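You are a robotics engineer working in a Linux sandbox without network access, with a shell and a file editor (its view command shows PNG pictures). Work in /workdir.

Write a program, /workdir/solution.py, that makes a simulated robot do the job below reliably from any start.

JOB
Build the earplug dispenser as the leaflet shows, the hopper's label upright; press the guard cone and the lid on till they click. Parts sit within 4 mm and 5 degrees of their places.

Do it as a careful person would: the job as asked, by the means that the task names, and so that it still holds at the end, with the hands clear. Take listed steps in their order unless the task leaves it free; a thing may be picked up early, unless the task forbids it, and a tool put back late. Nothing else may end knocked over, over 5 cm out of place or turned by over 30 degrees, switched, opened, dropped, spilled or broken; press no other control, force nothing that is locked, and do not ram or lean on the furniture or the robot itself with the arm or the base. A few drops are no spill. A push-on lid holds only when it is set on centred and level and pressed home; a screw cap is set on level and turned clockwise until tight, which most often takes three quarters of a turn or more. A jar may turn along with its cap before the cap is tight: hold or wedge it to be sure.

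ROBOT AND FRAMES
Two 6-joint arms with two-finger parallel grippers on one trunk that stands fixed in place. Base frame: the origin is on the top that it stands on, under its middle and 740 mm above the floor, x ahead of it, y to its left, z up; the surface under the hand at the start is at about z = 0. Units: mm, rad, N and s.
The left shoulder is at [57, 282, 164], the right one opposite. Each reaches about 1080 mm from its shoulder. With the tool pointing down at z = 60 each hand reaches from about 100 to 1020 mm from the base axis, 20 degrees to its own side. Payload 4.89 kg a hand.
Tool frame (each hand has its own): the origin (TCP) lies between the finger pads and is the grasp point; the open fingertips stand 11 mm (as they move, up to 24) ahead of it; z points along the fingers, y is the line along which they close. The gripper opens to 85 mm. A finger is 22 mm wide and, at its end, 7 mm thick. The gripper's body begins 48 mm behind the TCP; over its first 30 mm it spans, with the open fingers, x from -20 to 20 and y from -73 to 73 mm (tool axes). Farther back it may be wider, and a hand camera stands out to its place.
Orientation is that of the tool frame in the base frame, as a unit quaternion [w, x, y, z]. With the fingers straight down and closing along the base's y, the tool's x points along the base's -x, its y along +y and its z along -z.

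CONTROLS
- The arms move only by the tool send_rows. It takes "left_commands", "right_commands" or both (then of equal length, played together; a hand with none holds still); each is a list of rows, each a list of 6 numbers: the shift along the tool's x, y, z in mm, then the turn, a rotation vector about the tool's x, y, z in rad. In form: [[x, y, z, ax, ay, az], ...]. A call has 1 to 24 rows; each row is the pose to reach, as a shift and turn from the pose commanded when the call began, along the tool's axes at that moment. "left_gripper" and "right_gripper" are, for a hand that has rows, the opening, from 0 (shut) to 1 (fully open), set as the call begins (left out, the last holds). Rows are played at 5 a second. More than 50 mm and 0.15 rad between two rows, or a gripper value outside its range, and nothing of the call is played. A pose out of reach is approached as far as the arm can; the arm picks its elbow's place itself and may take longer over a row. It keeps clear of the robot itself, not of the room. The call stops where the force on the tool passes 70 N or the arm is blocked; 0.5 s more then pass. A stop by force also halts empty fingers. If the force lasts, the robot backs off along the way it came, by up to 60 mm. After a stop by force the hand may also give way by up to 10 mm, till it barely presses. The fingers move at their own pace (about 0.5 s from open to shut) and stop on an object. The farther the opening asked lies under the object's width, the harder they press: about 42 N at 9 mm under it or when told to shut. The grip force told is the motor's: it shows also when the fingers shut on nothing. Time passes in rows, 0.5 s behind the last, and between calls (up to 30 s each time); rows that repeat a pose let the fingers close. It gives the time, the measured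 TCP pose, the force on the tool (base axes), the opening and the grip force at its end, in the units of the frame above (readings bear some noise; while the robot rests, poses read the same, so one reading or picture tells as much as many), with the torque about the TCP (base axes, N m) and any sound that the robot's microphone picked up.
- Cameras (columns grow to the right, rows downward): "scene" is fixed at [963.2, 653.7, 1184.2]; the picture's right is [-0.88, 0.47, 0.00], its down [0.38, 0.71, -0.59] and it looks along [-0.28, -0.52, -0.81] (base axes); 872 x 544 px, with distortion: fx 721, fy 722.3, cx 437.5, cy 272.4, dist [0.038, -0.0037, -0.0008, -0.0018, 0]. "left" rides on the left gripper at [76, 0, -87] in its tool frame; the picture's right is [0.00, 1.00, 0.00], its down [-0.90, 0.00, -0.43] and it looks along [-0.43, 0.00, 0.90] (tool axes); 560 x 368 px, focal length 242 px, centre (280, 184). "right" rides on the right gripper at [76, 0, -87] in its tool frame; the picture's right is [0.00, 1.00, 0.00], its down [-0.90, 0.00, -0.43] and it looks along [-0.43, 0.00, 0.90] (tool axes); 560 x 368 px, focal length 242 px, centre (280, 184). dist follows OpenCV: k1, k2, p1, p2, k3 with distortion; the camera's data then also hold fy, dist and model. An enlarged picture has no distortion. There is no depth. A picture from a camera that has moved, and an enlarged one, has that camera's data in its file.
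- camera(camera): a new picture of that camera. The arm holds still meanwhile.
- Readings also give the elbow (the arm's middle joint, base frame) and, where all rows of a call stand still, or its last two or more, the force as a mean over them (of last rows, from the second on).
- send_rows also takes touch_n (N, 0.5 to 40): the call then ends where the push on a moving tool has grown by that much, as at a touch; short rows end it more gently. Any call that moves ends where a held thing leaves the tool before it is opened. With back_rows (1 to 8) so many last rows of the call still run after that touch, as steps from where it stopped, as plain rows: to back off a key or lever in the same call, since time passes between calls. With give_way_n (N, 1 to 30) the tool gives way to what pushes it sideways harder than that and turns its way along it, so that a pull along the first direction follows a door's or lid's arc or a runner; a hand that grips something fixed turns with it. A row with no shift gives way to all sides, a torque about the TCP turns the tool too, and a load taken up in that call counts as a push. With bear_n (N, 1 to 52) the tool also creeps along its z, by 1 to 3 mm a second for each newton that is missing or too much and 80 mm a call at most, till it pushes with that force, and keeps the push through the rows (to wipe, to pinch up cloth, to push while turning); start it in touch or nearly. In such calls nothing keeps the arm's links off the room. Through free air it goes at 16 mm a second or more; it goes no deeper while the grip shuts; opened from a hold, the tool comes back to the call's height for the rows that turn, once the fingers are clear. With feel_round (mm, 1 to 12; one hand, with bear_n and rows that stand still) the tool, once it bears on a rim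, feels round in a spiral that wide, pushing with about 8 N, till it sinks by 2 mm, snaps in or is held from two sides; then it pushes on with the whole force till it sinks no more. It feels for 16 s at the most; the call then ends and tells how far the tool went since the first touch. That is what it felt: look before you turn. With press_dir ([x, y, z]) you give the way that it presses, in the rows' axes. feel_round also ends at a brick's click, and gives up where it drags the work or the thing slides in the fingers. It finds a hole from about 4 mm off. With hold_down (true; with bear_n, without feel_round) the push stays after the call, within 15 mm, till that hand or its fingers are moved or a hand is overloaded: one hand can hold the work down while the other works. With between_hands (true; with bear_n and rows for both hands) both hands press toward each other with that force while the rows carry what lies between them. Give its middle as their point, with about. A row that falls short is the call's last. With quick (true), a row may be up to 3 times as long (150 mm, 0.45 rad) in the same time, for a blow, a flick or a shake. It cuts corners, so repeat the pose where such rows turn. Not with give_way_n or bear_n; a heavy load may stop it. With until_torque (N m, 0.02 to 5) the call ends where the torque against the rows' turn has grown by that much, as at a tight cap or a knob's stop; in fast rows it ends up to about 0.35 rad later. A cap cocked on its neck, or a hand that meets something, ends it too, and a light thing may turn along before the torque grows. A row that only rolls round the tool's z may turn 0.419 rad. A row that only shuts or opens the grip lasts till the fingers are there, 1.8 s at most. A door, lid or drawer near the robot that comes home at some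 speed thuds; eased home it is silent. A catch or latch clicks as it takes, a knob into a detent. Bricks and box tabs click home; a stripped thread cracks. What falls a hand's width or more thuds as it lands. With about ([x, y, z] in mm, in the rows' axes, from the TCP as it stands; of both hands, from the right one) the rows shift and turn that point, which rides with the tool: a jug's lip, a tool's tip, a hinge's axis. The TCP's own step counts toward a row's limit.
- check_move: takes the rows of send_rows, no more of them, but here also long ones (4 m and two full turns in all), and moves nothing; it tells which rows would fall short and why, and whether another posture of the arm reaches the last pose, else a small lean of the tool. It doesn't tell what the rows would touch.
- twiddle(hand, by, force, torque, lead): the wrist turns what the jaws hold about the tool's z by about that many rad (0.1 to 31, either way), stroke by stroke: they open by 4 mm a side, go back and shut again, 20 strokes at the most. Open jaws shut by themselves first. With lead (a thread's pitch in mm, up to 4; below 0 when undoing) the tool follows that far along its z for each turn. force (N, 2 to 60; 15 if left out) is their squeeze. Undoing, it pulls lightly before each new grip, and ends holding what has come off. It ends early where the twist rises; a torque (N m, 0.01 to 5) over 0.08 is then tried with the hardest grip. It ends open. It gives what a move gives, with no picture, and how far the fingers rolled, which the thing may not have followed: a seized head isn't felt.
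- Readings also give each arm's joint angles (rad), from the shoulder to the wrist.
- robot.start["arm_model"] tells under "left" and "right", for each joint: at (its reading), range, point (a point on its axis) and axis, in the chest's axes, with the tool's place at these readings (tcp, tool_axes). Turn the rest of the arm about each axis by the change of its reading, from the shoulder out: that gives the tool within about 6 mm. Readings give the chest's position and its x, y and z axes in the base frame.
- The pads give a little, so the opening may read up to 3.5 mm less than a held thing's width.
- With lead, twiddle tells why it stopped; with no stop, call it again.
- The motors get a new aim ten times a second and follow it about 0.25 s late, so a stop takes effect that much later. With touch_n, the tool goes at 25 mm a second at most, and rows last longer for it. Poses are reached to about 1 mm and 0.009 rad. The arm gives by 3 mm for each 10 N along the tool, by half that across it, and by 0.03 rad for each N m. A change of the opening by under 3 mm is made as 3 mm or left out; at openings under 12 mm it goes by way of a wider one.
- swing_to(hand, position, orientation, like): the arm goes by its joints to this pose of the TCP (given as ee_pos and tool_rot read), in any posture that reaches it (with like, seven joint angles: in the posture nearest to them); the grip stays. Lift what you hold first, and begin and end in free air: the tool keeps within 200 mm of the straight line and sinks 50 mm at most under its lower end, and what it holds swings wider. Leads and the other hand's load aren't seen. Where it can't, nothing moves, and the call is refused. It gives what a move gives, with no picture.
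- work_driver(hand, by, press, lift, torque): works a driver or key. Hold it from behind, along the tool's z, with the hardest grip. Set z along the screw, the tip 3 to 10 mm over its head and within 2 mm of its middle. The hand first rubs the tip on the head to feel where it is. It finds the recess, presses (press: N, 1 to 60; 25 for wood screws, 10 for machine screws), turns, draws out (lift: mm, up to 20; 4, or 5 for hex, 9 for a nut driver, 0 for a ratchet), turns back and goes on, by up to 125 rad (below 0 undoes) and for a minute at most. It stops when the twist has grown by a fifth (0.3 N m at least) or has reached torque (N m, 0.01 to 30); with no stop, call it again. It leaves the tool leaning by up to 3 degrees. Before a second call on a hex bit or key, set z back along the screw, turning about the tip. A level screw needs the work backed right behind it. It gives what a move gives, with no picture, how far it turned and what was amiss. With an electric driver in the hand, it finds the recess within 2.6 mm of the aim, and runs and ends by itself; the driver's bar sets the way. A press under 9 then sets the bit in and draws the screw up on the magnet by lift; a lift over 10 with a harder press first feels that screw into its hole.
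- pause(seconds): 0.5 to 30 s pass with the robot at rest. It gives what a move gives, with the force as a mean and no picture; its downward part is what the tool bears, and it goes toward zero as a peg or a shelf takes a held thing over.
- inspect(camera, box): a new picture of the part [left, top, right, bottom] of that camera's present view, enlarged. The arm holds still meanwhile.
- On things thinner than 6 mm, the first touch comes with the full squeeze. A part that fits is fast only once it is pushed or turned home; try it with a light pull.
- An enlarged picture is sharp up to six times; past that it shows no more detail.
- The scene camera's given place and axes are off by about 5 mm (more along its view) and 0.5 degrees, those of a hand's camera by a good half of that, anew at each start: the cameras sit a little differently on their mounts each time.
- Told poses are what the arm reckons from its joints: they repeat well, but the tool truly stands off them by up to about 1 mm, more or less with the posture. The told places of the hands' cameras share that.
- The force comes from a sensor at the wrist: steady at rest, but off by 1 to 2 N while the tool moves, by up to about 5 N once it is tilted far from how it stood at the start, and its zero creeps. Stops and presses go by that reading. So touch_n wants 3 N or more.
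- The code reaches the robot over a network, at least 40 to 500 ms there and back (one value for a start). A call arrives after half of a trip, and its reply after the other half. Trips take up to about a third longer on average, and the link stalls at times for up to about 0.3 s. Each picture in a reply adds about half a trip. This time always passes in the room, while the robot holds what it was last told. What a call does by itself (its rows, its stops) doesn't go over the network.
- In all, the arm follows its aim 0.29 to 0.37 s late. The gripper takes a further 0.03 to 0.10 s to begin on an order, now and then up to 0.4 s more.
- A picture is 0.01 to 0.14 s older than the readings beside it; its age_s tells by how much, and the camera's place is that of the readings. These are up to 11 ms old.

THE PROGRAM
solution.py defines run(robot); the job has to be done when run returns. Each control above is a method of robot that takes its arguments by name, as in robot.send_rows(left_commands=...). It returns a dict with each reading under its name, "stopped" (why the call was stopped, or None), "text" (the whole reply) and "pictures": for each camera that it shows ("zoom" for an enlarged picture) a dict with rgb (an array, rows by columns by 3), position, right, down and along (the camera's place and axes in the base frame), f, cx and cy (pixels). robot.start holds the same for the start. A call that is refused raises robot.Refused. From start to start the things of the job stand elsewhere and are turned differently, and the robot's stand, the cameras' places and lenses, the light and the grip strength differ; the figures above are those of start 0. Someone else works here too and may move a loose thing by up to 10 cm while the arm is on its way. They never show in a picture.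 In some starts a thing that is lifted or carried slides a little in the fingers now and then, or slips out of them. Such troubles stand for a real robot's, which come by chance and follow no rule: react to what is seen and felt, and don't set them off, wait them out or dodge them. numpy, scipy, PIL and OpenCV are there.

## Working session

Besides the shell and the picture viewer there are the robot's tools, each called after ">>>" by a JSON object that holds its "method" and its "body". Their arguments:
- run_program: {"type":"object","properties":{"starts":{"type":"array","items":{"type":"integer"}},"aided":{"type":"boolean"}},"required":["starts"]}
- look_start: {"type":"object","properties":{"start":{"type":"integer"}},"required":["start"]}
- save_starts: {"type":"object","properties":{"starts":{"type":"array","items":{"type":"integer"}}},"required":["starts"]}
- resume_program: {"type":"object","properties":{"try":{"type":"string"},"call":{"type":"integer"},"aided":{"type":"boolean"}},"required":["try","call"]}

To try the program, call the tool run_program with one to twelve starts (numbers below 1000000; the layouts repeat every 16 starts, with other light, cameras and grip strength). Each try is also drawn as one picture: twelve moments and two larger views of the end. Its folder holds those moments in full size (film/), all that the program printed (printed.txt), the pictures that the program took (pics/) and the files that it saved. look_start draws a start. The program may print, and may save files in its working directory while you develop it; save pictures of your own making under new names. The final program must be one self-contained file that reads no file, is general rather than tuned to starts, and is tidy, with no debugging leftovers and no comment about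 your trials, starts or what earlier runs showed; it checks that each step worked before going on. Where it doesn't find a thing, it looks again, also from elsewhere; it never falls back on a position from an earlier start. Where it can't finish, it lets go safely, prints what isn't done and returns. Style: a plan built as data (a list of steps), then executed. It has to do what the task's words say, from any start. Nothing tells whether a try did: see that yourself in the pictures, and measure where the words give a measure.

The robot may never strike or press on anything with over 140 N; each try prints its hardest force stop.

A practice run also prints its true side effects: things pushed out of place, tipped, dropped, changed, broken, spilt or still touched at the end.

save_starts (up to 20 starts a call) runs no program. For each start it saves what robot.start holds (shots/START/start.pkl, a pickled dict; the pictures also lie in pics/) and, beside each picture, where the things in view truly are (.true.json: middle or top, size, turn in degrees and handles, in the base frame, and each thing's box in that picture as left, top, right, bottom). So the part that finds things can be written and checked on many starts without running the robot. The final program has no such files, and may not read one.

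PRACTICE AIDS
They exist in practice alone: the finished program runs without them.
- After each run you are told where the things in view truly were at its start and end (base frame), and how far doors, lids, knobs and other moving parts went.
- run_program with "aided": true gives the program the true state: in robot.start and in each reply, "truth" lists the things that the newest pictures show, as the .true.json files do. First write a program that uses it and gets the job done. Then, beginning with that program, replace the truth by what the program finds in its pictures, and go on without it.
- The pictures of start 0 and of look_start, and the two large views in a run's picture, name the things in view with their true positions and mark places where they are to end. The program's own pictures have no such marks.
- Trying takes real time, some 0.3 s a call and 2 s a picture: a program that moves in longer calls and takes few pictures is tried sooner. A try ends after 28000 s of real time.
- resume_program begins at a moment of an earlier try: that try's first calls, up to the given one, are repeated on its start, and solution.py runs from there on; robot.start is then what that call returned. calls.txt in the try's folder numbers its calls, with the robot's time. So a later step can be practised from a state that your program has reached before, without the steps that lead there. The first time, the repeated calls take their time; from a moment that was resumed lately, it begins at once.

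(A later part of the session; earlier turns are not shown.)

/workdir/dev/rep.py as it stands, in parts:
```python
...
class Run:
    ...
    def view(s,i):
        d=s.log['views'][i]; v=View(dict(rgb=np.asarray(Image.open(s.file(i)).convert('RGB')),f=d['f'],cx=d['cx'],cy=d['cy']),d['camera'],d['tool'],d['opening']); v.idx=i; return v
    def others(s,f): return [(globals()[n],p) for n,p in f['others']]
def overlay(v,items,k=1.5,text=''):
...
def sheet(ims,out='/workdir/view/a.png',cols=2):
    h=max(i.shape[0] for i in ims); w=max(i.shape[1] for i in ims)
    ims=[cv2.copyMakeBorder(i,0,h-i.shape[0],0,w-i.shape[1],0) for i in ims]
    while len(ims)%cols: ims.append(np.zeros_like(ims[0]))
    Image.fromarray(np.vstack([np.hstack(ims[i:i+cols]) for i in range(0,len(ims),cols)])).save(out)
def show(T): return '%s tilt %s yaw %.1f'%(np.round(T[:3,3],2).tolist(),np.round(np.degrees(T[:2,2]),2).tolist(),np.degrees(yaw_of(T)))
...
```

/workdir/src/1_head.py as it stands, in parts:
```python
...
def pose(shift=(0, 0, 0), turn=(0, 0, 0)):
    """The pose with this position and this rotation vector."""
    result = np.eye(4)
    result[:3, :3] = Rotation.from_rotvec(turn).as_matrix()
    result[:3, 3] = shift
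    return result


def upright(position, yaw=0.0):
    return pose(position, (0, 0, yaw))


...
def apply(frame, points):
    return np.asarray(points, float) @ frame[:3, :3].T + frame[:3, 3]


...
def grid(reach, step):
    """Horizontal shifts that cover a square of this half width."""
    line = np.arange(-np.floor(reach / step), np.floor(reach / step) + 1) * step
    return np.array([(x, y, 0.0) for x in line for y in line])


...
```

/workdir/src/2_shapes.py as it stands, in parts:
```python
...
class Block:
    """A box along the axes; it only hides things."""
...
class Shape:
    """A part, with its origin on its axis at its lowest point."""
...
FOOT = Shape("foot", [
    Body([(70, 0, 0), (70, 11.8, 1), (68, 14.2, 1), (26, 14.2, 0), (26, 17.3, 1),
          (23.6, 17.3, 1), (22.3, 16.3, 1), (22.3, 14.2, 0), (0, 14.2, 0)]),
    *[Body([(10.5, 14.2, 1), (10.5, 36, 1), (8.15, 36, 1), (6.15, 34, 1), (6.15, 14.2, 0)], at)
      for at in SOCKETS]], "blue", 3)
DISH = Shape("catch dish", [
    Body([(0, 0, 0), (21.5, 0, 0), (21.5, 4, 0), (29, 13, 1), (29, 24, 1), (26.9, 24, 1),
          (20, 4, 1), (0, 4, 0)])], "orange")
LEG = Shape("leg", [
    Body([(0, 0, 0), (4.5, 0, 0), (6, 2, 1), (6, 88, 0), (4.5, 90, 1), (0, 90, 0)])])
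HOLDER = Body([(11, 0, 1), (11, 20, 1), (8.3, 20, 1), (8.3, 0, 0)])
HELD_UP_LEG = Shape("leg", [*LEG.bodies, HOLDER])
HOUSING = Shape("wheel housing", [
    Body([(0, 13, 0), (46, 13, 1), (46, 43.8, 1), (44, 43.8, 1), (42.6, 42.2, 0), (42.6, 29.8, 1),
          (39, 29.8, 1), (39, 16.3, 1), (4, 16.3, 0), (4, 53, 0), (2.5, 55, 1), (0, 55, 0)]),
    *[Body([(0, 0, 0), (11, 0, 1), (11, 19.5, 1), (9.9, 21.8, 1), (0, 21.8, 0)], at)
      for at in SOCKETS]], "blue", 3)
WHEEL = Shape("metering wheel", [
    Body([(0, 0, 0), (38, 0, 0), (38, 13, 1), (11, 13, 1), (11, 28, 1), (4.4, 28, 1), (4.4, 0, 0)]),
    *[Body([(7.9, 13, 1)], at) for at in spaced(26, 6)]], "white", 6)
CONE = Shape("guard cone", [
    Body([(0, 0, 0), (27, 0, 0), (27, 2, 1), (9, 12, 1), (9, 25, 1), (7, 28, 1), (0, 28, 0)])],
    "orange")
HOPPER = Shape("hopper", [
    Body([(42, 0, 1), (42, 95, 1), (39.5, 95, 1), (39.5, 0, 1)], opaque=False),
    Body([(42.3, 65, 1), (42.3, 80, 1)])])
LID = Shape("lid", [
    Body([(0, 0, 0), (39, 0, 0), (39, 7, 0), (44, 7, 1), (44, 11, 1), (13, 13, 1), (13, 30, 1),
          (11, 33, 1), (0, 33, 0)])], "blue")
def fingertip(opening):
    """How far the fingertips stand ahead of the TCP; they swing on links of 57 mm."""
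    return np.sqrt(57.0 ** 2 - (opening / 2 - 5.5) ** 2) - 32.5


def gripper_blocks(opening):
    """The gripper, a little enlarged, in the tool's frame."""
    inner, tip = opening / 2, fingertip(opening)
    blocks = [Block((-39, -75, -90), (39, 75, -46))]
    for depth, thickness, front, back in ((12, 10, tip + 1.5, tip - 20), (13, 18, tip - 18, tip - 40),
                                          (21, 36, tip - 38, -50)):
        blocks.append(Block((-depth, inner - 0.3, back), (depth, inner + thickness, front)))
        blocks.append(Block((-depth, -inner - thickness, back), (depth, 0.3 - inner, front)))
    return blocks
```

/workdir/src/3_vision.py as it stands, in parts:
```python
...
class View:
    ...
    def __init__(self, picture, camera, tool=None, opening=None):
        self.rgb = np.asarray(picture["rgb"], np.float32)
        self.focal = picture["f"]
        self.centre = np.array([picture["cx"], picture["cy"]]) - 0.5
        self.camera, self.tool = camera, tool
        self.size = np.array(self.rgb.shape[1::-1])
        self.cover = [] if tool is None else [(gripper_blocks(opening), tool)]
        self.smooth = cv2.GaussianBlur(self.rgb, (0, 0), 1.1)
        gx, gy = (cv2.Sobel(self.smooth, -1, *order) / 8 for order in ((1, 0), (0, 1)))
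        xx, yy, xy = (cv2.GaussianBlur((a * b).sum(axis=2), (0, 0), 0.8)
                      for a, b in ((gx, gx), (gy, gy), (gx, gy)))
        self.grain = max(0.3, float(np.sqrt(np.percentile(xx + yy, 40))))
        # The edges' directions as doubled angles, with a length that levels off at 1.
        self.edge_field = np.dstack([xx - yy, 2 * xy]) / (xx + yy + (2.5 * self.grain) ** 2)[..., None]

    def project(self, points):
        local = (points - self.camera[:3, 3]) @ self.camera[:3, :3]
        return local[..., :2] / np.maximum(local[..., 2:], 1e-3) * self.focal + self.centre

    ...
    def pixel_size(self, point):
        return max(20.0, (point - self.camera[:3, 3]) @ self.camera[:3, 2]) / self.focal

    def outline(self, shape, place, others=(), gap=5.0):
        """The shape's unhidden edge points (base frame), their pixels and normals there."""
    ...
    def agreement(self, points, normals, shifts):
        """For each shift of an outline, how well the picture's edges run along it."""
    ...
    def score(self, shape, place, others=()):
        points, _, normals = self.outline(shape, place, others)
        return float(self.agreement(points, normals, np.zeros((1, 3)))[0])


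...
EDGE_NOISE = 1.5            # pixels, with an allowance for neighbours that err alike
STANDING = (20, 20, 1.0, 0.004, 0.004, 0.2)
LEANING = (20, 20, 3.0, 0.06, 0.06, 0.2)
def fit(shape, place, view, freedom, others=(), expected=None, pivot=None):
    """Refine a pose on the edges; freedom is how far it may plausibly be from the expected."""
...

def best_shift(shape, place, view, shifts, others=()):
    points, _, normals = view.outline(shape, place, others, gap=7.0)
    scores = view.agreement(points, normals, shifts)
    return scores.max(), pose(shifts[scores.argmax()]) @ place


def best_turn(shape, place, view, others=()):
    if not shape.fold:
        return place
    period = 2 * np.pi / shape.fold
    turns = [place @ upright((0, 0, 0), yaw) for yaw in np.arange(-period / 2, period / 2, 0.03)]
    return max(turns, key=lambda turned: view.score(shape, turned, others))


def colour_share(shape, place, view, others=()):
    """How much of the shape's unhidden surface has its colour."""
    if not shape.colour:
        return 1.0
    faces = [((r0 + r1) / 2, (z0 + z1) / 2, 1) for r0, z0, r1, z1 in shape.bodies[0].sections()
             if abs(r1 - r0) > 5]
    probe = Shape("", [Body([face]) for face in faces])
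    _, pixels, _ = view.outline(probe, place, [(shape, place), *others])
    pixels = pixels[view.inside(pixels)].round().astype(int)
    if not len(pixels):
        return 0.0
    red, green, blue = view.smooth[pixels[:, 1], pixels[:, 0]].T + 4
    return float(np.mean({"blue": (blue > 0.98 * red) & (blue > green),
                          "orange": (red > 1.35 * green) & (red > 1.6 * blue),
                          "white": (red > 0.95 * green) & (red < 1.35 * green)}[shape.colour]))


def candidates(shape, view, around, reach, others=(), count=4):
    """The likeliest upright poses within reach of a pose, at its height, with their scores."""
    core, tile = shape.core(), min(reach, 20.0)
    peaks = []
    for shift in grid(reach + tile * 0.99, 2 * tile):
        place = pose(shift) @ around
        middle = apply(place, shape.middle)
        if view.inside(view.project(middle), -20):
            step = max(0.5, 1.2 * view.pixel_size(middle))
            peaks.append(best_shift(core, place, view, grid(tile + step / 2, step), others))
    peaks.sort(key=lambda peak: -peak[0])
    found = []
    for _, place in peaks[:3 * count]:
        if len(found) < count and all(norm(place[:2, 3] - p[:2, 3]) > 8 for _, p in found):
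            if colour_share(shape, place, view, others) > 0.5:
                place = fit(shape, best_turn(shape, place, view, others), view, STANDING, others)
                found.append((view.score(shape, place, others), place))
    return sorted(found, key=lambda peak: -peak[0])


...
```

View /workdir/view/a.png

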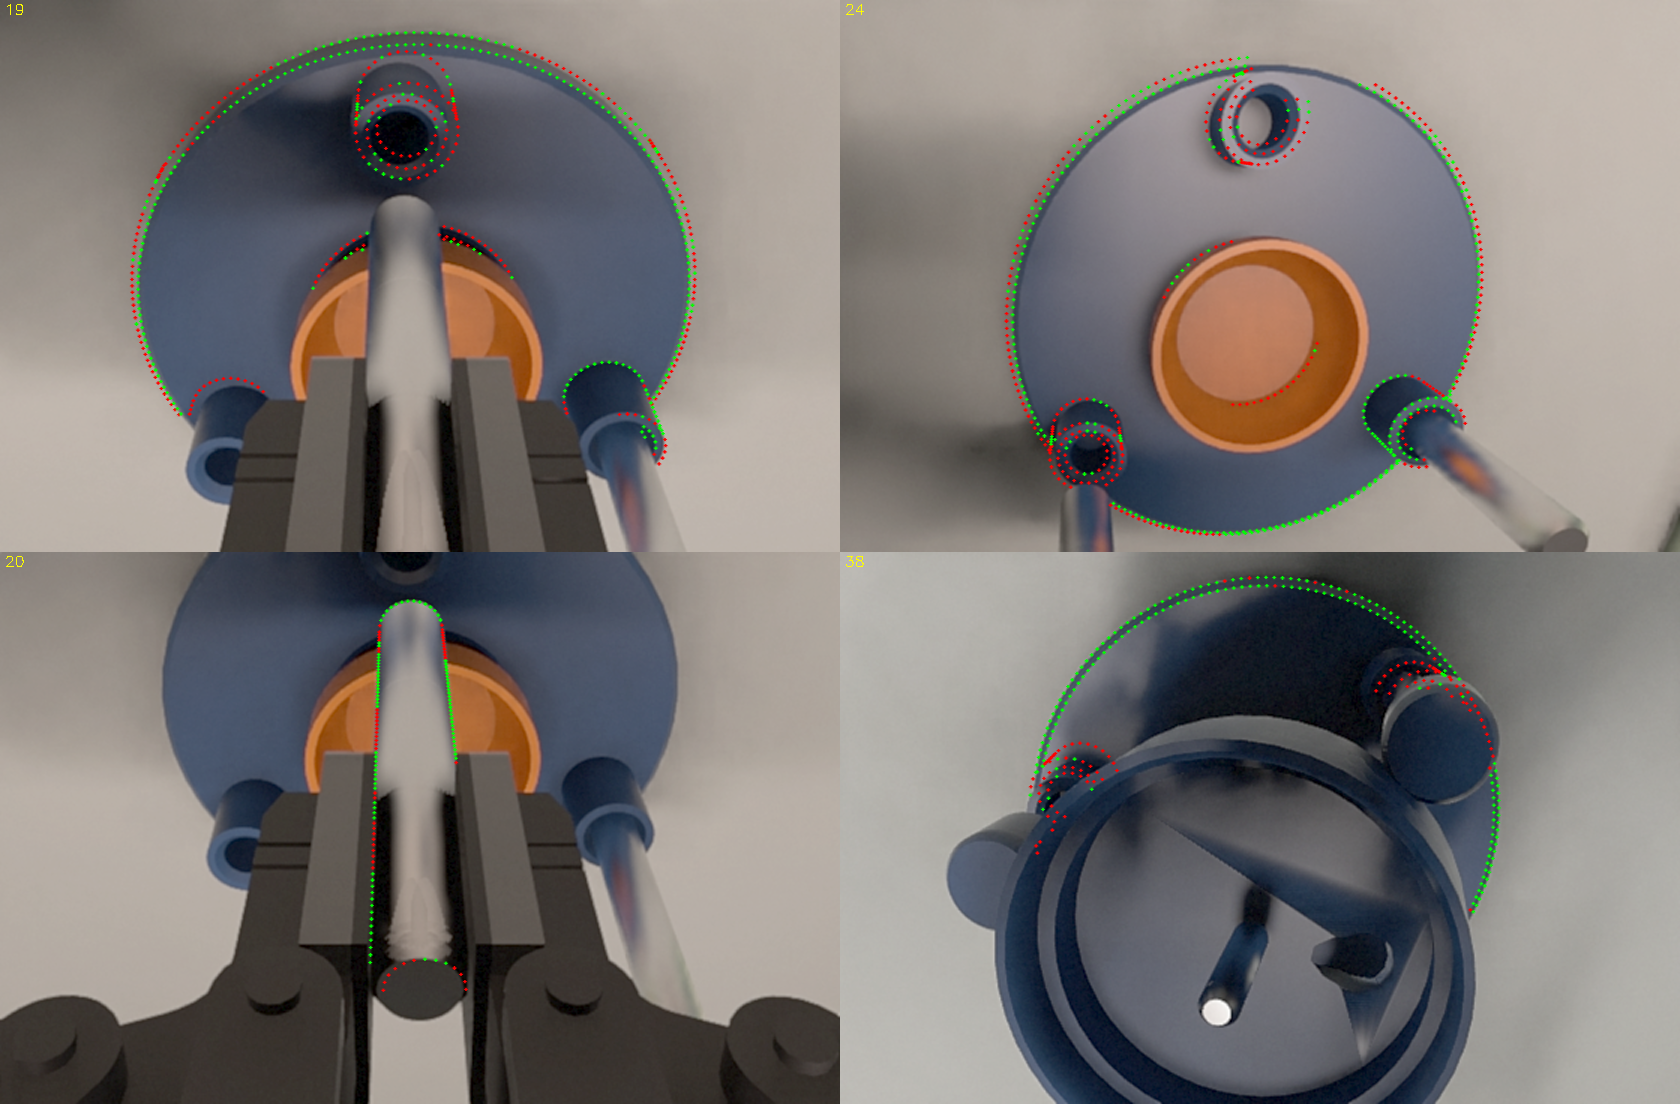

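```bash
cd /workdir; python3 - <<'EOF'
s=open('src/2_shapes.py').read()
old=s[s.index("def gripper_blocks"):]
new='''def gripper_blocks(opening):
    """The gripper, a little enlarged, in the tool's frame."""
    inner, tip = opening / 2 + 0.6, fingertip(opening)
    blocks = [Block((-21, -74, -80), (21, 74, -47))]
    for depth, gap, thickness, front, back in ((11.7, 0, 8, tip + 0.8, tip - 39),
                                               (8, 3, 16, tip - 10, tip - 39),
                                               (15, 3, 36, tip - 34, -48)):
        blocks.append(Block((-depth, inner + gap, back), (depth, inner + thickness, front)))
        blocks.append(Block((-depth, -inner - thickness, back), (depth, -inner - gap, front)))
    return blocks


'''
s=s.replace(old,new)
s=s.replace('HELD_UP_LEG = Shape("leg", [*LEG.bodies, HOLDER])','RACKED_LEG = Shape("leg", [HOLDER, *LEG.bodies], "green")')
open('src/2_shapes.py','w').write(s)
s=open('src/3_vision.py').read()
old=s[s.index("        self.smooth = cv2"):s.index("    def project")]
new='''        self.smooth = cv2.GaussianBlur(self.rgb, (0, 0), 1.0)
        gx, gy = (cv2.Sobel(self.smooth, -1, *order) / 8 for order in ((1, 0), (0, 1)))
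        doubled = np.dstack([(gx * gx - gy * gy).sum(axis=2), 2 * (gx * gy).sum(axis=2)])
        power = norm(doubled, axis=2)
        self.grain = max(0.25, float(np.sqrt(np.percentile(power, 40))))
        angle = np.arctan2(doubled[..., 1], doubled[..., 0]) / 2
        across = np.dstack([np.cos(angle), np.sin(angle)])
        pixels = np.dstack(np.meshgrid(*map(np.arange, self.size))).astype(np.float32)
        crest = power >= np.maximum(*(cv2.remap(power, pixels + way, None, cv2.INTER_LINEAR)
                                      for way in (across, -across)))
        # The edges' crests, as doubled angles with a length that levels off at about 1.
        crests = doubled * (crest / (power + (3 * self.grain) ** 2))[..., None]
        self.edge_field = 2.3 * cv2.GaussianBlur(crests, (0, 0), 0.9)

'''
s=s.replace(old,new)
old=s[s.index("def best_shift"):s.index("def best_turn")]
new='''def best_shifts(shape, place, view, shifts, others=(), count=1):
    """The shifted poses that agree best with the picture and lie apart, with their scores."""
    points, _, normals = view.outline(shape, place, others, gap=7.0)
    scores = view.agreement(points, normals, shifts)
    apart = 3 * view.pixel_size(apply(place, shape.middle))
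    found = []
    for _ in range(count):
        best = scores.argmax()
        found.append((scores[best], pose(shifts[best]) @ place))
        scores = np.where(norm(shifts - shifts[best], axis=1) > apart, scores, -1)
    return found


def track(shape, expected, view, freedom, others=(), reach=5.0, pivot=None):
    """The score and pose of a shape that is within reach of where it is expected."""
    step = max(reach / 25, view.pixel_size(apply(expected, shape.middle)))
    peaks = best_shifts(shape, expected, view, grid(reach, step), others, 2)
    fits = [fit(shape, start, view, freedom, others, expected, pivot)
            for start in (expected, *(place for _, place in peaks))]
    return max(((view.score(shape, place, others), place) for place in fits), key=lambda f: f[0])


'''
s=s.replace(old,new)
s=s.replace("peaks.append(best_shift(core, place, view, grid(tile + step / 2, step), others))","peaks += best_shifts(core, place, view, grid(tile + step / 2, step), others)")
s=s.replace("step = max(0.5, 1.2 * view.pixel_size(middle))","step = max(0.5, 1.1 * view.pixel_size(middle))")
s=s.replace("""                place = fit(shape, best_turn(shape, place, view, others), view, STANDING, others)
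                found.append((view.score(shape, place, others), place))
""","""                found.append(track(shape, best_turn(shape, place, view, others), view, STANDING, others))
""")
s=s.replace("STANDING = (20, 20, 1.0, 0.004, 0.004, 0.2)","STANDING = (20, 20, 0.25, 0.002, 0.002, 0.2)")
s=s.replace("if abs(r1 - r0) > 5]","if abs(r1 - r0) > 2.5]")
s=s.replace('''                          "white":''','''                          "green": (green > 0.98 * red) & (green > 1.1 * blue),
                          "white":''')
open('src/3_vision.py','w').write(s)
EOF
cat > dev/t1.py <<'EOF'
import sys,time; sys.path.insert(0,'dev')
from rep import *
HELD_UP_LEG=RACKED_LEG
import rep; rep.HELD_UP_LEG=RACKED_LEG
r=Run(8)
F=upright((502.5,-23,0),np.radians(-25.6)); ims=[]
for i in (9,14,19,24,29):
    v=r.view(i); f=[f for f in r.fits if f['view']==i][-1]; o=r.others(f); t=time.time()
    s,p=track(FOOT,pose((-2,1,0))@F,v,STANDING,o); print(i,round(s,2),show(p),'old',round(v.score(FOOT,f['out'],o),2),round(time.time()-t,2),v.grain)
    if i in(19,29): ims.append(overlay(v,[(FOOT,p,o)]))
for i in range(len(r.log['views'])):
    fs=[f for f in r.fits if f['view']==i]
    if fs and i>6: f=fs[-1]; v=r.view(i); print(i,f['shape'],round(v.score(globals()[f['shape']],f['out'],r.others(f)),2),end='; ')
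print()
for i,shapes,y in ((0,[FOOT],0),(4,[DISH,HOUSING,RACKED_LEG],-300),(6,[RACKED_LEG],-300),(32,[WHEEL,CONE,HOPPER,LID],280)):
    v=r.view(i)
    for sh in shapes:
        t=time.time(); c=candidates(sh,v,upright((540,y,0 if sh is FOOT else 4)),220,count=5); print(i,sh.name,[(round(s,2),p[:2,3].round().tolist()) for s,p in c],round(time.time()-t,1))
v=r.view(20); f=[f for f in r.fits if f['view']==20][-1]; ims.append(overlay(v,[(LEG,f['out'],[])]))
v=r.view(32); im=overlay(v,[]); 
for b in gripper_blocks(v.opening):
    c=np.array([[x,y,z] for x in (b.low[0],b.high[0]) for y in (b.low[1],b.high[1]) for z in (b.low[2],b.high[2])]); h=cv2.convexHull((v.project(apply(v.tool,c))*1.5).astype('i4')); cv2.polylines(im,[h],True,(255,255,0))
ims.append(im); sheet(ims)
EOF
python3 dev/t1.py
```

```text
9 0.67 [502.44, -22.85, 0.06] tilt [-0.07, 0.0] yaw -25.7 old 0.68 0.23 0.6315714716911316
14 0.68 [502.63, -22.93, 0.2] tilt [-0.03, 0.03] yaw -25.6 old 0.68 0.32 0.6263552308082581
19 0.65 [502.39, -23.13, -0.01] tilt [-0.06, -0.01] yaw -25.6 old 0.43 0.28 0.5535629987716675
24 0.78 [502.34, -23.06, 0.07] tilt [-0.03, -0.01] yaw -25.7 old 0.48 0.32 0.6010643243789673
29 0.79 [502.33, -22.86, -0.11] tilt [-0.01, 0.01] yaw -25.5 old 0.81 0.33 0.6222660541534424
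7 DISH 0.79; 8 DISH 0.73; 9 FOOT 0.68; 10 DISH 0.68; 11 DISH 0.76; 12 HELD_UP_LEG 0.71; 13 LEG 0.56; 14 FOOT 0.68; 15 LEG 0.62; 16 LEG 0.77; 17 HELD_UP_LEG 0.7; 18 LEG 0.5; 19 FOOT 0.43; 20 LEG 0.6; 21 LEG 0.02; 22 HELD_UP_LEG 0.71; 23 LEG 0.43; 24 FOOT 0.48; 25 LEG 0.51; 26 LEG 0.53; 27 HOUSING 0.64; 28 HOUSING 0.61; 29 FOOT 0.81; 30 HOUSING 0.58; 31 HOUSING 0.31; 32 WHEEL 0.16; 33 CONE 0.55; 34 HOPPER 0.17; 35 LID 0.75; 36 FOOT 0.83; 37 FOOT 0.66; 38 FOOT 0.47; 39 WHEEL 0.86; 40 WHEEL 0.71; 41 HOUSING 0.4; 42 WHEEL 0.71; 43 WHEEL 0.85; 44 CONE 0.82; 45 CONE 0.55; 46 HOUSING 0.42; 47 CONE 0.58; 48 CONE 0.48; 49 HOPPER 0.61; 50 HOPPER 0.61; 51 HOUSING 0.46; 52 HOPPER 0.58; 53 HOPPER 0.34; 54 LID 0.76; 55 LID 0.62; 56 HOPPER 0.53; 57 LID 0.62; 58 LID 0.75; 
0 foot [(0.48, [507.0, -20.0]), (0.15, [489.0, -64.0]), (0.14, [405.0, 209.0]), (0.12, [455.0, 216.0])] 2.1
4 catch dish [(0.75, [470.0, -257.0]), (0.6, [472.0, -258.0])] 0.6
4 wheel housing [(0.55, [420.0, -365.0]), (0.15, [396.0, -385.0])] 2.0
4 leg [(0.53, [568.0, -386.0]), (0.53, [568.0, -386.0]), (0.51, [556.0, -266.0]), (0.5, [562.0, -326.0]), (0.34, [373.0, -344.0])] 0.7
6 leg [(0.46, [562.0, -325.0]), (0.42, [557.0, -266.0]), (0.36, [446.0, -315.0]), (0.35, [567.0, -385.0])] 0.9
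32 metering wheel [(0.72, [538.0, 207.0]), (0.2, [515.0, 195.0]), (0.19, [562.0, 218.0]), (0.19, [515.0, 222.0]), (0.09, [726.0, 158.0])] 0.9
32 guard cone [(0.54, [544.0, 316.0])] 0.4
32 hopper [(0.59, [721.0, 126.0]), (0.49, [435.0, 336.0]), (0.25, [413.0, 229.0]), (0.24, [705.0, 68.0]), (0.0, [760.0, 92.0])] 1.5
32 lid [(0.75, [419.0, 213.0]), (0.75, [419.0, 213.0])] 0.6Traceback (most recent call last):
  File "/workdir/dev/t1.py", line 21, in <module>
    for b in gripper_blocks(v.opening):
                            ^^^^^^^^^
AttributeError: 'View' object has no attribute 'opening'
```

View /workdir/view/a.png

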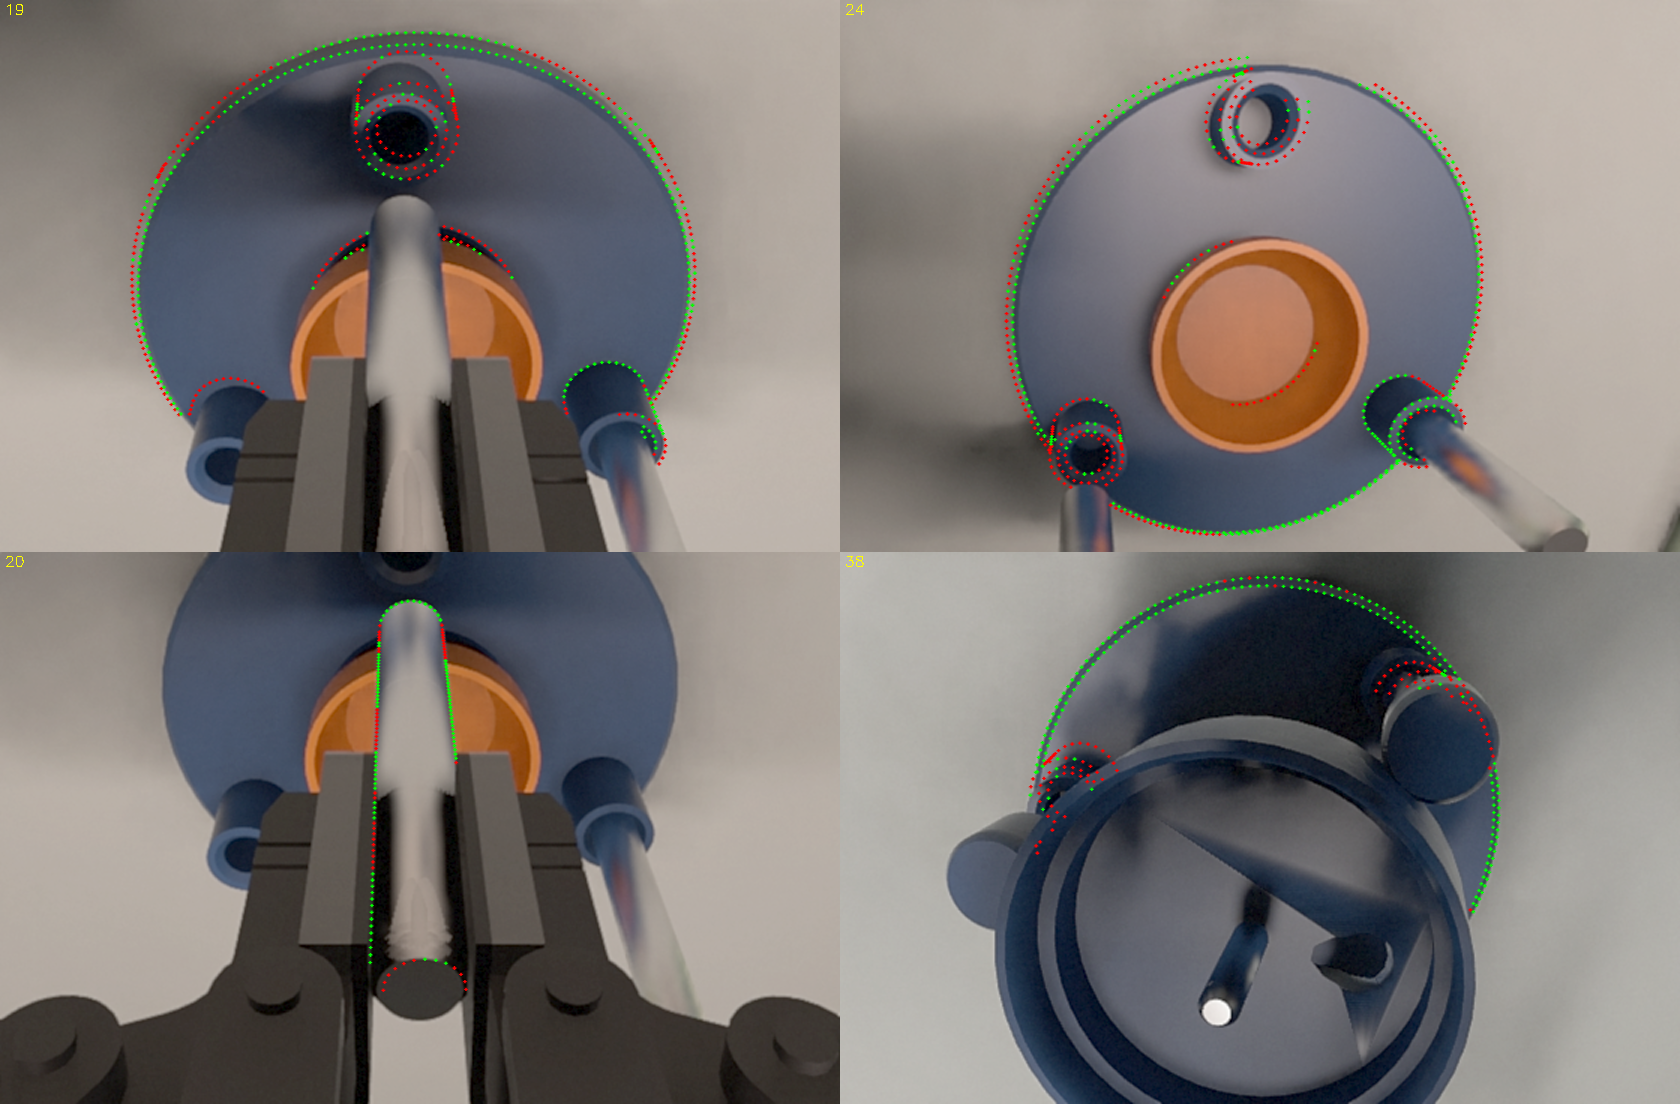

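```bash
cd /workdir && ls -la . src dev runs && cat src/1_head.py src/2_shapes.py
```

```text
.:
total 68
drwxr-xr-x  9 agent agent  4096 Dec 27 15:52 .
drwxr-xr-x 22 root  root   4096 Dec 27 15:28 ..
drwxr-xr-x  2 agent agent  4096 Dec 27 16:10 dev
drwxr-xr-x  2 agent agent  4096 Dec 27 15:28 pics
drwxr-xr-x  9 agent agent  4096 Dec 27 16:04 runs
drwxr-xr-x 18 agent agent  4096 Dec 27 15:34 shots
-rw-r--r--  1 agent agent 31002 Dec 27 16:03 solution.py
drwxr-xr-x  2 agent agent  4096 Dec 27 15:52 src
drwxr-xr-x  3 agent agent  4096 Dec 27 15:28 start0
drwxr-xr-x  2 agent agent  4096 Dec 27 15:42 view

dev:
total 60
drwxr-xr-x 2 agent agent 4096 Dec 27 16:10 .
drwxr-xr-x 9 agent agent 4096 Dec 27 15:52 ..
-rw-r--r-- 1 agent agent 1980 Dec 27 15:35 base.py
-rw-r--r-- 1 agent agent 2322 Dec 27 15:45 clear.py
-rw-r--r-- 1 agent agent 1639 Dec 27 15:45 clear2.py
-rw-r--r-- 1 agent agent 9132 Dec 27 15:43 geo.py
-rw-r--r-- 1 agent agent 1474 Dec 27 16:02 hook.py
-rw-r--r-- 1 agent agent  293 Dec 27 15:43 mo14.pkl
-rw-r--r-- 1 agent agent  627 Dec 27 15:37 mont.py
-rw-r--r-- 1 agent agent 2312 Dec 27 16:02 rep.py
-rw-r--r-- 1 agent agent 1491 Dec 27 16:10 t1.py
-rw-r--r-- 1 agent agent  421 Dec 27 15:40 v1.py
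-rw-r--r-- 1 agent agent  529 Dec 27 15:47 v2.py

runs:
total 36
drwxr-xr-x 9 agent agent 4096 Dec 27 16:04 .
drwxr-xr-x 9 agent agent 4096 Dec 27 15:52 ..
drwxr-xr-x 4 agent agent 4096 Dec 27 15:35 002_start0
drwxr-xr-x 4 agent agent 4096 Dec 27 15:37 003_start9
drwxr-xr-x 3 agent agent 4096 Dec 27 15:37 004_start9
drwxr-xr-x 4 agent agent 4096 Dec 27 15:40 005_start14
drwxr-xr-x 4 agent agent 4096 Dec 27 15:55 006_start0
drwxr-xr-x 4 agent agent 4096 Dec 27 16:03 007_start0
drwxr-xr-x 4 agent agent 4096 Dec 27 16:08 008_start0

src:
total 44
drwxr-xr-x 2 agent agent  4096 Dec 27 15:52 .
drwxr-xr-x 9 agent agent  4096 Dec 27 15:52 ..
-rw-r--r-- 1 agent agent  2143 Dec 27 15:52 1_head.py
-rw-r--r-- 1 agent agent  6538 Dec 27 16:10 2_shapes.py
-rw-r--r-- 1 agent agent 12094 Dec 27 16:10 3_vision.py
-rw-r--r-- 1 agent agent  3806 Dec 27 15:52 4_arm.py
-rw-r--r-- 1 agent agent  6346 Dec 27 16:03 5_job.py
"""Builds the earplug dispenser of the leaflet with two arms and their hand cameras.

Every part is a body of revolution, so it is found by fitting its circles to the edges in a
picture. The part in the fingers and the place it goes to are measured by the same camera,
and the last millimetres are done by touch. Lengths are in mm, angles in rad, poses are 4x4.
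"""
from dataclasses import dataclass, field

import cv2
import numpy as np
from numpy.linalg import inv, norm
from scipy.ndimage import gaussian_filter1d
from scipy.spatial.transform import Rotation


# ------------------------------------------------------------------------------------ poses

def pose(shift=(0, 0, 0), turn=(0, 0, 0)):
    """The pose with this position and this rotation vector."""
    result = np.eye(4)
    result[:3, :3] = Rotation.from_rotvec(turn).as_matrix()
    result[:3, 3] = shift
    return result


def upright(position, yaw=0.0):
    return pose(position, (0, 0, yaw))


def raised(frame, height):
    return pose((0, 0, height)) @ frame


def apply(frame, points):
    return np.asarray(points, float) @ frame[:3, :3].T + frame[:3, 3]


def rotvec(frame):
    return Rotation.from_matrix(frame[:3, :3]).as_rotvec()


def yaw_of(frame):
    return np.arctan2(frame[1, 0] - frame[0, 1], frame[0, 0] + frame[1, 1])


def tilt_of(frame):
    return np.arccos(np.clip(frame[2, 2], -1, 1))


def wrap(angle, period=2 * np.pi):
    return (angle + period / 2) % period - period / 2


def spaced(radius, count, first=0.0):
    angles = first + 2 * np.pi * np.arange(count) / count
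    return [(radius * np.cos(a), radius * np.sin(a)) for a in angles]


def grid(reach, step):
    """Horizontal shifts that cover a square of this half width."""
    line = np.arange(-np.floor(reach / step), np.floor(reach / step) + 1) * step
    return np.array([(x, y, 0.0) for x in line for y in line])


FINGERS_DOWN = pose(turn=(0, np.pi, 0))


def tool_at(position, yaw=0.0):
    """The tool pointing down; at yaw 0 its camera is on the robot's side."""
    return upright(position, yaw) @ FINGERS_DOWN


def tool_yaw(tool):
    return yaw_of(tool @ FINGERS_DOWN)


# ----------------------------------------------------------------------------------- shapes

@dataclass
class Body:
    """A body of revolution: corners (radius, height, whether it shows as an edge) in order."""
    outline: list
    at: tuple = (0.0, 0.0)
    opaque: bool = True

    def sections(self):
        return [(*a[:2], *b[:2]) for a, b in zip(self.outline, self.outline[1:])]

    def edges(self, eye, spacing):
        """Points, with their directions, on the rims and on the sides as seen from the eye."""
        points, directions = [np.empty((0, 3))], [np.empty((0, 3))]
        for radius, height, shows in self.outline:
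            if shows:
                count = max(12, int(2 * np.pi * radius / spacing))
                around = np.array(spaced(1.0, count))
                points.append(np.c_[radius * around + self.at, np.full(count, height)])
                directions.append(np.c_[-around[:, 1], around[:, 0], np.zeros(count)])
        toward = eye[:2] - self.at
        for r0, z0, r1, z1 in self.sections():
            if r0 == r1 and z1 - z0 > 8 and norm(toward) > 1.2 * r0:
                heights = np.arange(z0 + 1.5, z1 - 1, spacing)
                for side in (-1, 1):
                    angle = np.arctan2(toward[1], toward[0]) + side * np.arccos(r0 / norm(toward))
                    line = self.at + r0 * np.array([np.cos(angle), np.sin(angle)])
                    points.append(np.c_[np.tile(line, (len(heights), 1)), heights])
                    directions.append(np.tile([0.0, 0.0, 1.0], (len(heights), 1)))
        return np.vstack(points), np.vstack(directions)

    def hides(self, eye, points):
        """Which of the points this body hides from the eye."""
        hidden = np.zeros(len(points), bool)
        if not self.opaque:
            return hidden
        ray = eye - points
        length = norm(ray, axis=1)
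        dx, dy, dz = (ray / length[:, None]).T
        x, y, z = (points - (*self.at, 0)).T
        with np.errstate(all="ignore"):
            for r0, z0, r1, z1 in self.sections():
                if z0 == z1:
                    way = (z0 - z) / dz
                    radius = np.hypot(x + way * dx, y + way * dy)
                    hidden |= (way > 0.4) & (way < length) & ((radius - r0) * (radius - r1) < 0)
                    continue
                slope = (r1 - r0) / (z1 - z0)
                radius, growth = r0 + slope * (z - z0), slope * dz
                a = dx * dx + dy * dy - growth * growth
                b = x * dx + y * dy - radius * growth
                root = np.sqrt(b * b - a * (x * x + y * y - radius * radius))
                for way in ((root - b) / a, (-root - b) / a):
                    height = z + way * dz
                    hidden |= (way > 0.4) & (way < length) & ((height - z0) * (height - z1) < 0)
        return hidden


@dataclass
class Block:
    """A box along the axes; it only hides things."""
    low: tuple
    high: tuple

    def hides(self, eye, points):
        with np.errstate(all="ignore"):
            ways = (np.array([self.low, self.high])[:, None] - points) / (eye - points)
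        enter, leave = ways.min(axis=0).max(axis=1), ways.max(axis=0).min(axis=1)
        return (enter < leave) & (leave > 0) & (enter < 1)


@dataclass(eq=False)
class Shape:
    """A part, with its origin on its axis at its lowest point."""
    name: str
    bodies: list
    colour: str = ""
    fold: int = 0           # looks the same after a turn of 1/fold; 0 for any turn

    def __post_init__(self):
        corners = [(np.hypot(*b.at) + r, z) for b in self.bodies for r, z, _ in b.outline]
        self.radius, self.height = np.max(corners, axis=0)
        self.middle = np.array([0, 0, self.height / 2])
        self.size = np.hypot(self.radius, self.height / 2)

    def core(self):
        """What does not change as the part turns."""
        return Shape(self.name, [b for b in self.bodies if not any(b.at)], self.colour)


SOCKETS = spaced(56, 3, np.pi / 2)

FOOT = Shape("foot", [
    Body([(70, 0, 0), (70, 11.8, 1), (68, 14.2, 1), (26, 14.2, 0), (26, 17.3, 1),
          (23.6, 17.3, 1), (22.3, 16.3, 1), (22.3, 14.2, 0), (0, 14.2, 0)]),
    *[Body([(10.5, 14.2, 1), (10.5, 36, 1), (8.15, 36, 1), (6.15, 34, 1), (6.15, 14.2, 0)], at)
      for at in SOCKETS]], "blue", 3)
DISH = Shape("catch dish", [
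    Body([(0, 0, 0), (21.5, 0, 0), (21.5, 4, 0), (29, 13, 1), (29, 24, 1), (26.9, 24, 1),
          (20, 4, 1), (0, 4, 0)])], "orange")
LEG = Shape("leg", [
    Body([(0, 0, 0), (4.5, 0, 0), (6, 2, 1), (6, 88, 0), (4.5, 90, 1), (0, 90, 0)])])
HOLDER = Body([(11, 0, 1), (11, 20, 1), (8.3, 20, 1), (8.3, 0, 0)])
RACKED_LEG = Shape("leg", [HOLDER, *LEG.bodies], "green")
HOUSING = Shape("wheel housing", [
    Body([(0, 13, 0), (46, 13, 1), (46, 43.8, 1), (44, 43.8, 1), (42.6, 42.2, 0), (42.6, 29.8, 1),
          (39, 29.8, 1), (39, 16.3, 1), (4, 16.3, 0), (4, 53, 0), (2.5, 55, 1), (0, 55, 0)]),
    *[Body([(0, 0, 0), (11, 0, 1), (11, 19.5, 1), (9.9, 21.8, 1), (0, 21.8, 0)], at)
      for at in SOCKETS]], "blue", 3)
WHEEL = Shape("metering wheel", [
    Body([(0, 0, 0), (38, 0, 0), (38, 13, 1), (11, 13, 1), (11, 28, 1), (4.4, 28, 1), (4.4, 0, 0)]),
    *[Body([(7.9, 13, 1)], at) for at in spaced(26, 6)]], "white", 6)
CONE = Shape("guard cone", [
    Body([(0, 0, 0), (27, 0, 0), (27, 2, 1), (9, 12, 1), (9, 25, 1), (7, 28, 1), (0, 28, 0)])],
    "orange")
HOPPER = Shape("hopper", [
    Body([(42, 0, 1), (42, 95, 1), (39.5, 95, 1), (39.5, 0, 1)], opaque=False),
    Body([(42.3, 65, 1), (42.3, 80, 1)])])
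LID = Shape("lid", [
    Body([(0, 0, 0), (39, 0, 0), (39, 7, 0), (44, 7, 1), (44, 11, 1), (13, 13, 1), (13, 30, 1),
          (11, 33, 1), (0, 33, 0)])], "blue")


def fingertip(opening):
    """How far the fingertips stand ahead of the TCP; they swing on links of 57 mm."""
    return np.sqrt(57.0 ** 2 - (opening / 2 - 5.5) ** 2) - 32.5


def gripper_blocks(opening):
    """The gripper, a little enlarged, in the tool's frame."""
    inner, tip = opening / 2 + 0.6, fingertip(opening)
    blocks = [Block((-21, -74, -80), (21, 74, -47))]
    for depth, gap, thickness, front, back in ((11.7, 0, 8, tip + 0.8, tip - 39),
                                               (8, 3, 16, tip - 10, tip - 39),
                                               (15, 3, 36, tip - 34, -48)):
        blocks.append(Block((-depth, inner + gap, back), (depth, inner + thickness, front)))
        blocks.append(Block((-depth, -inner - thickness, back), (depth, -inner - gap, front)))
    return blocks
```

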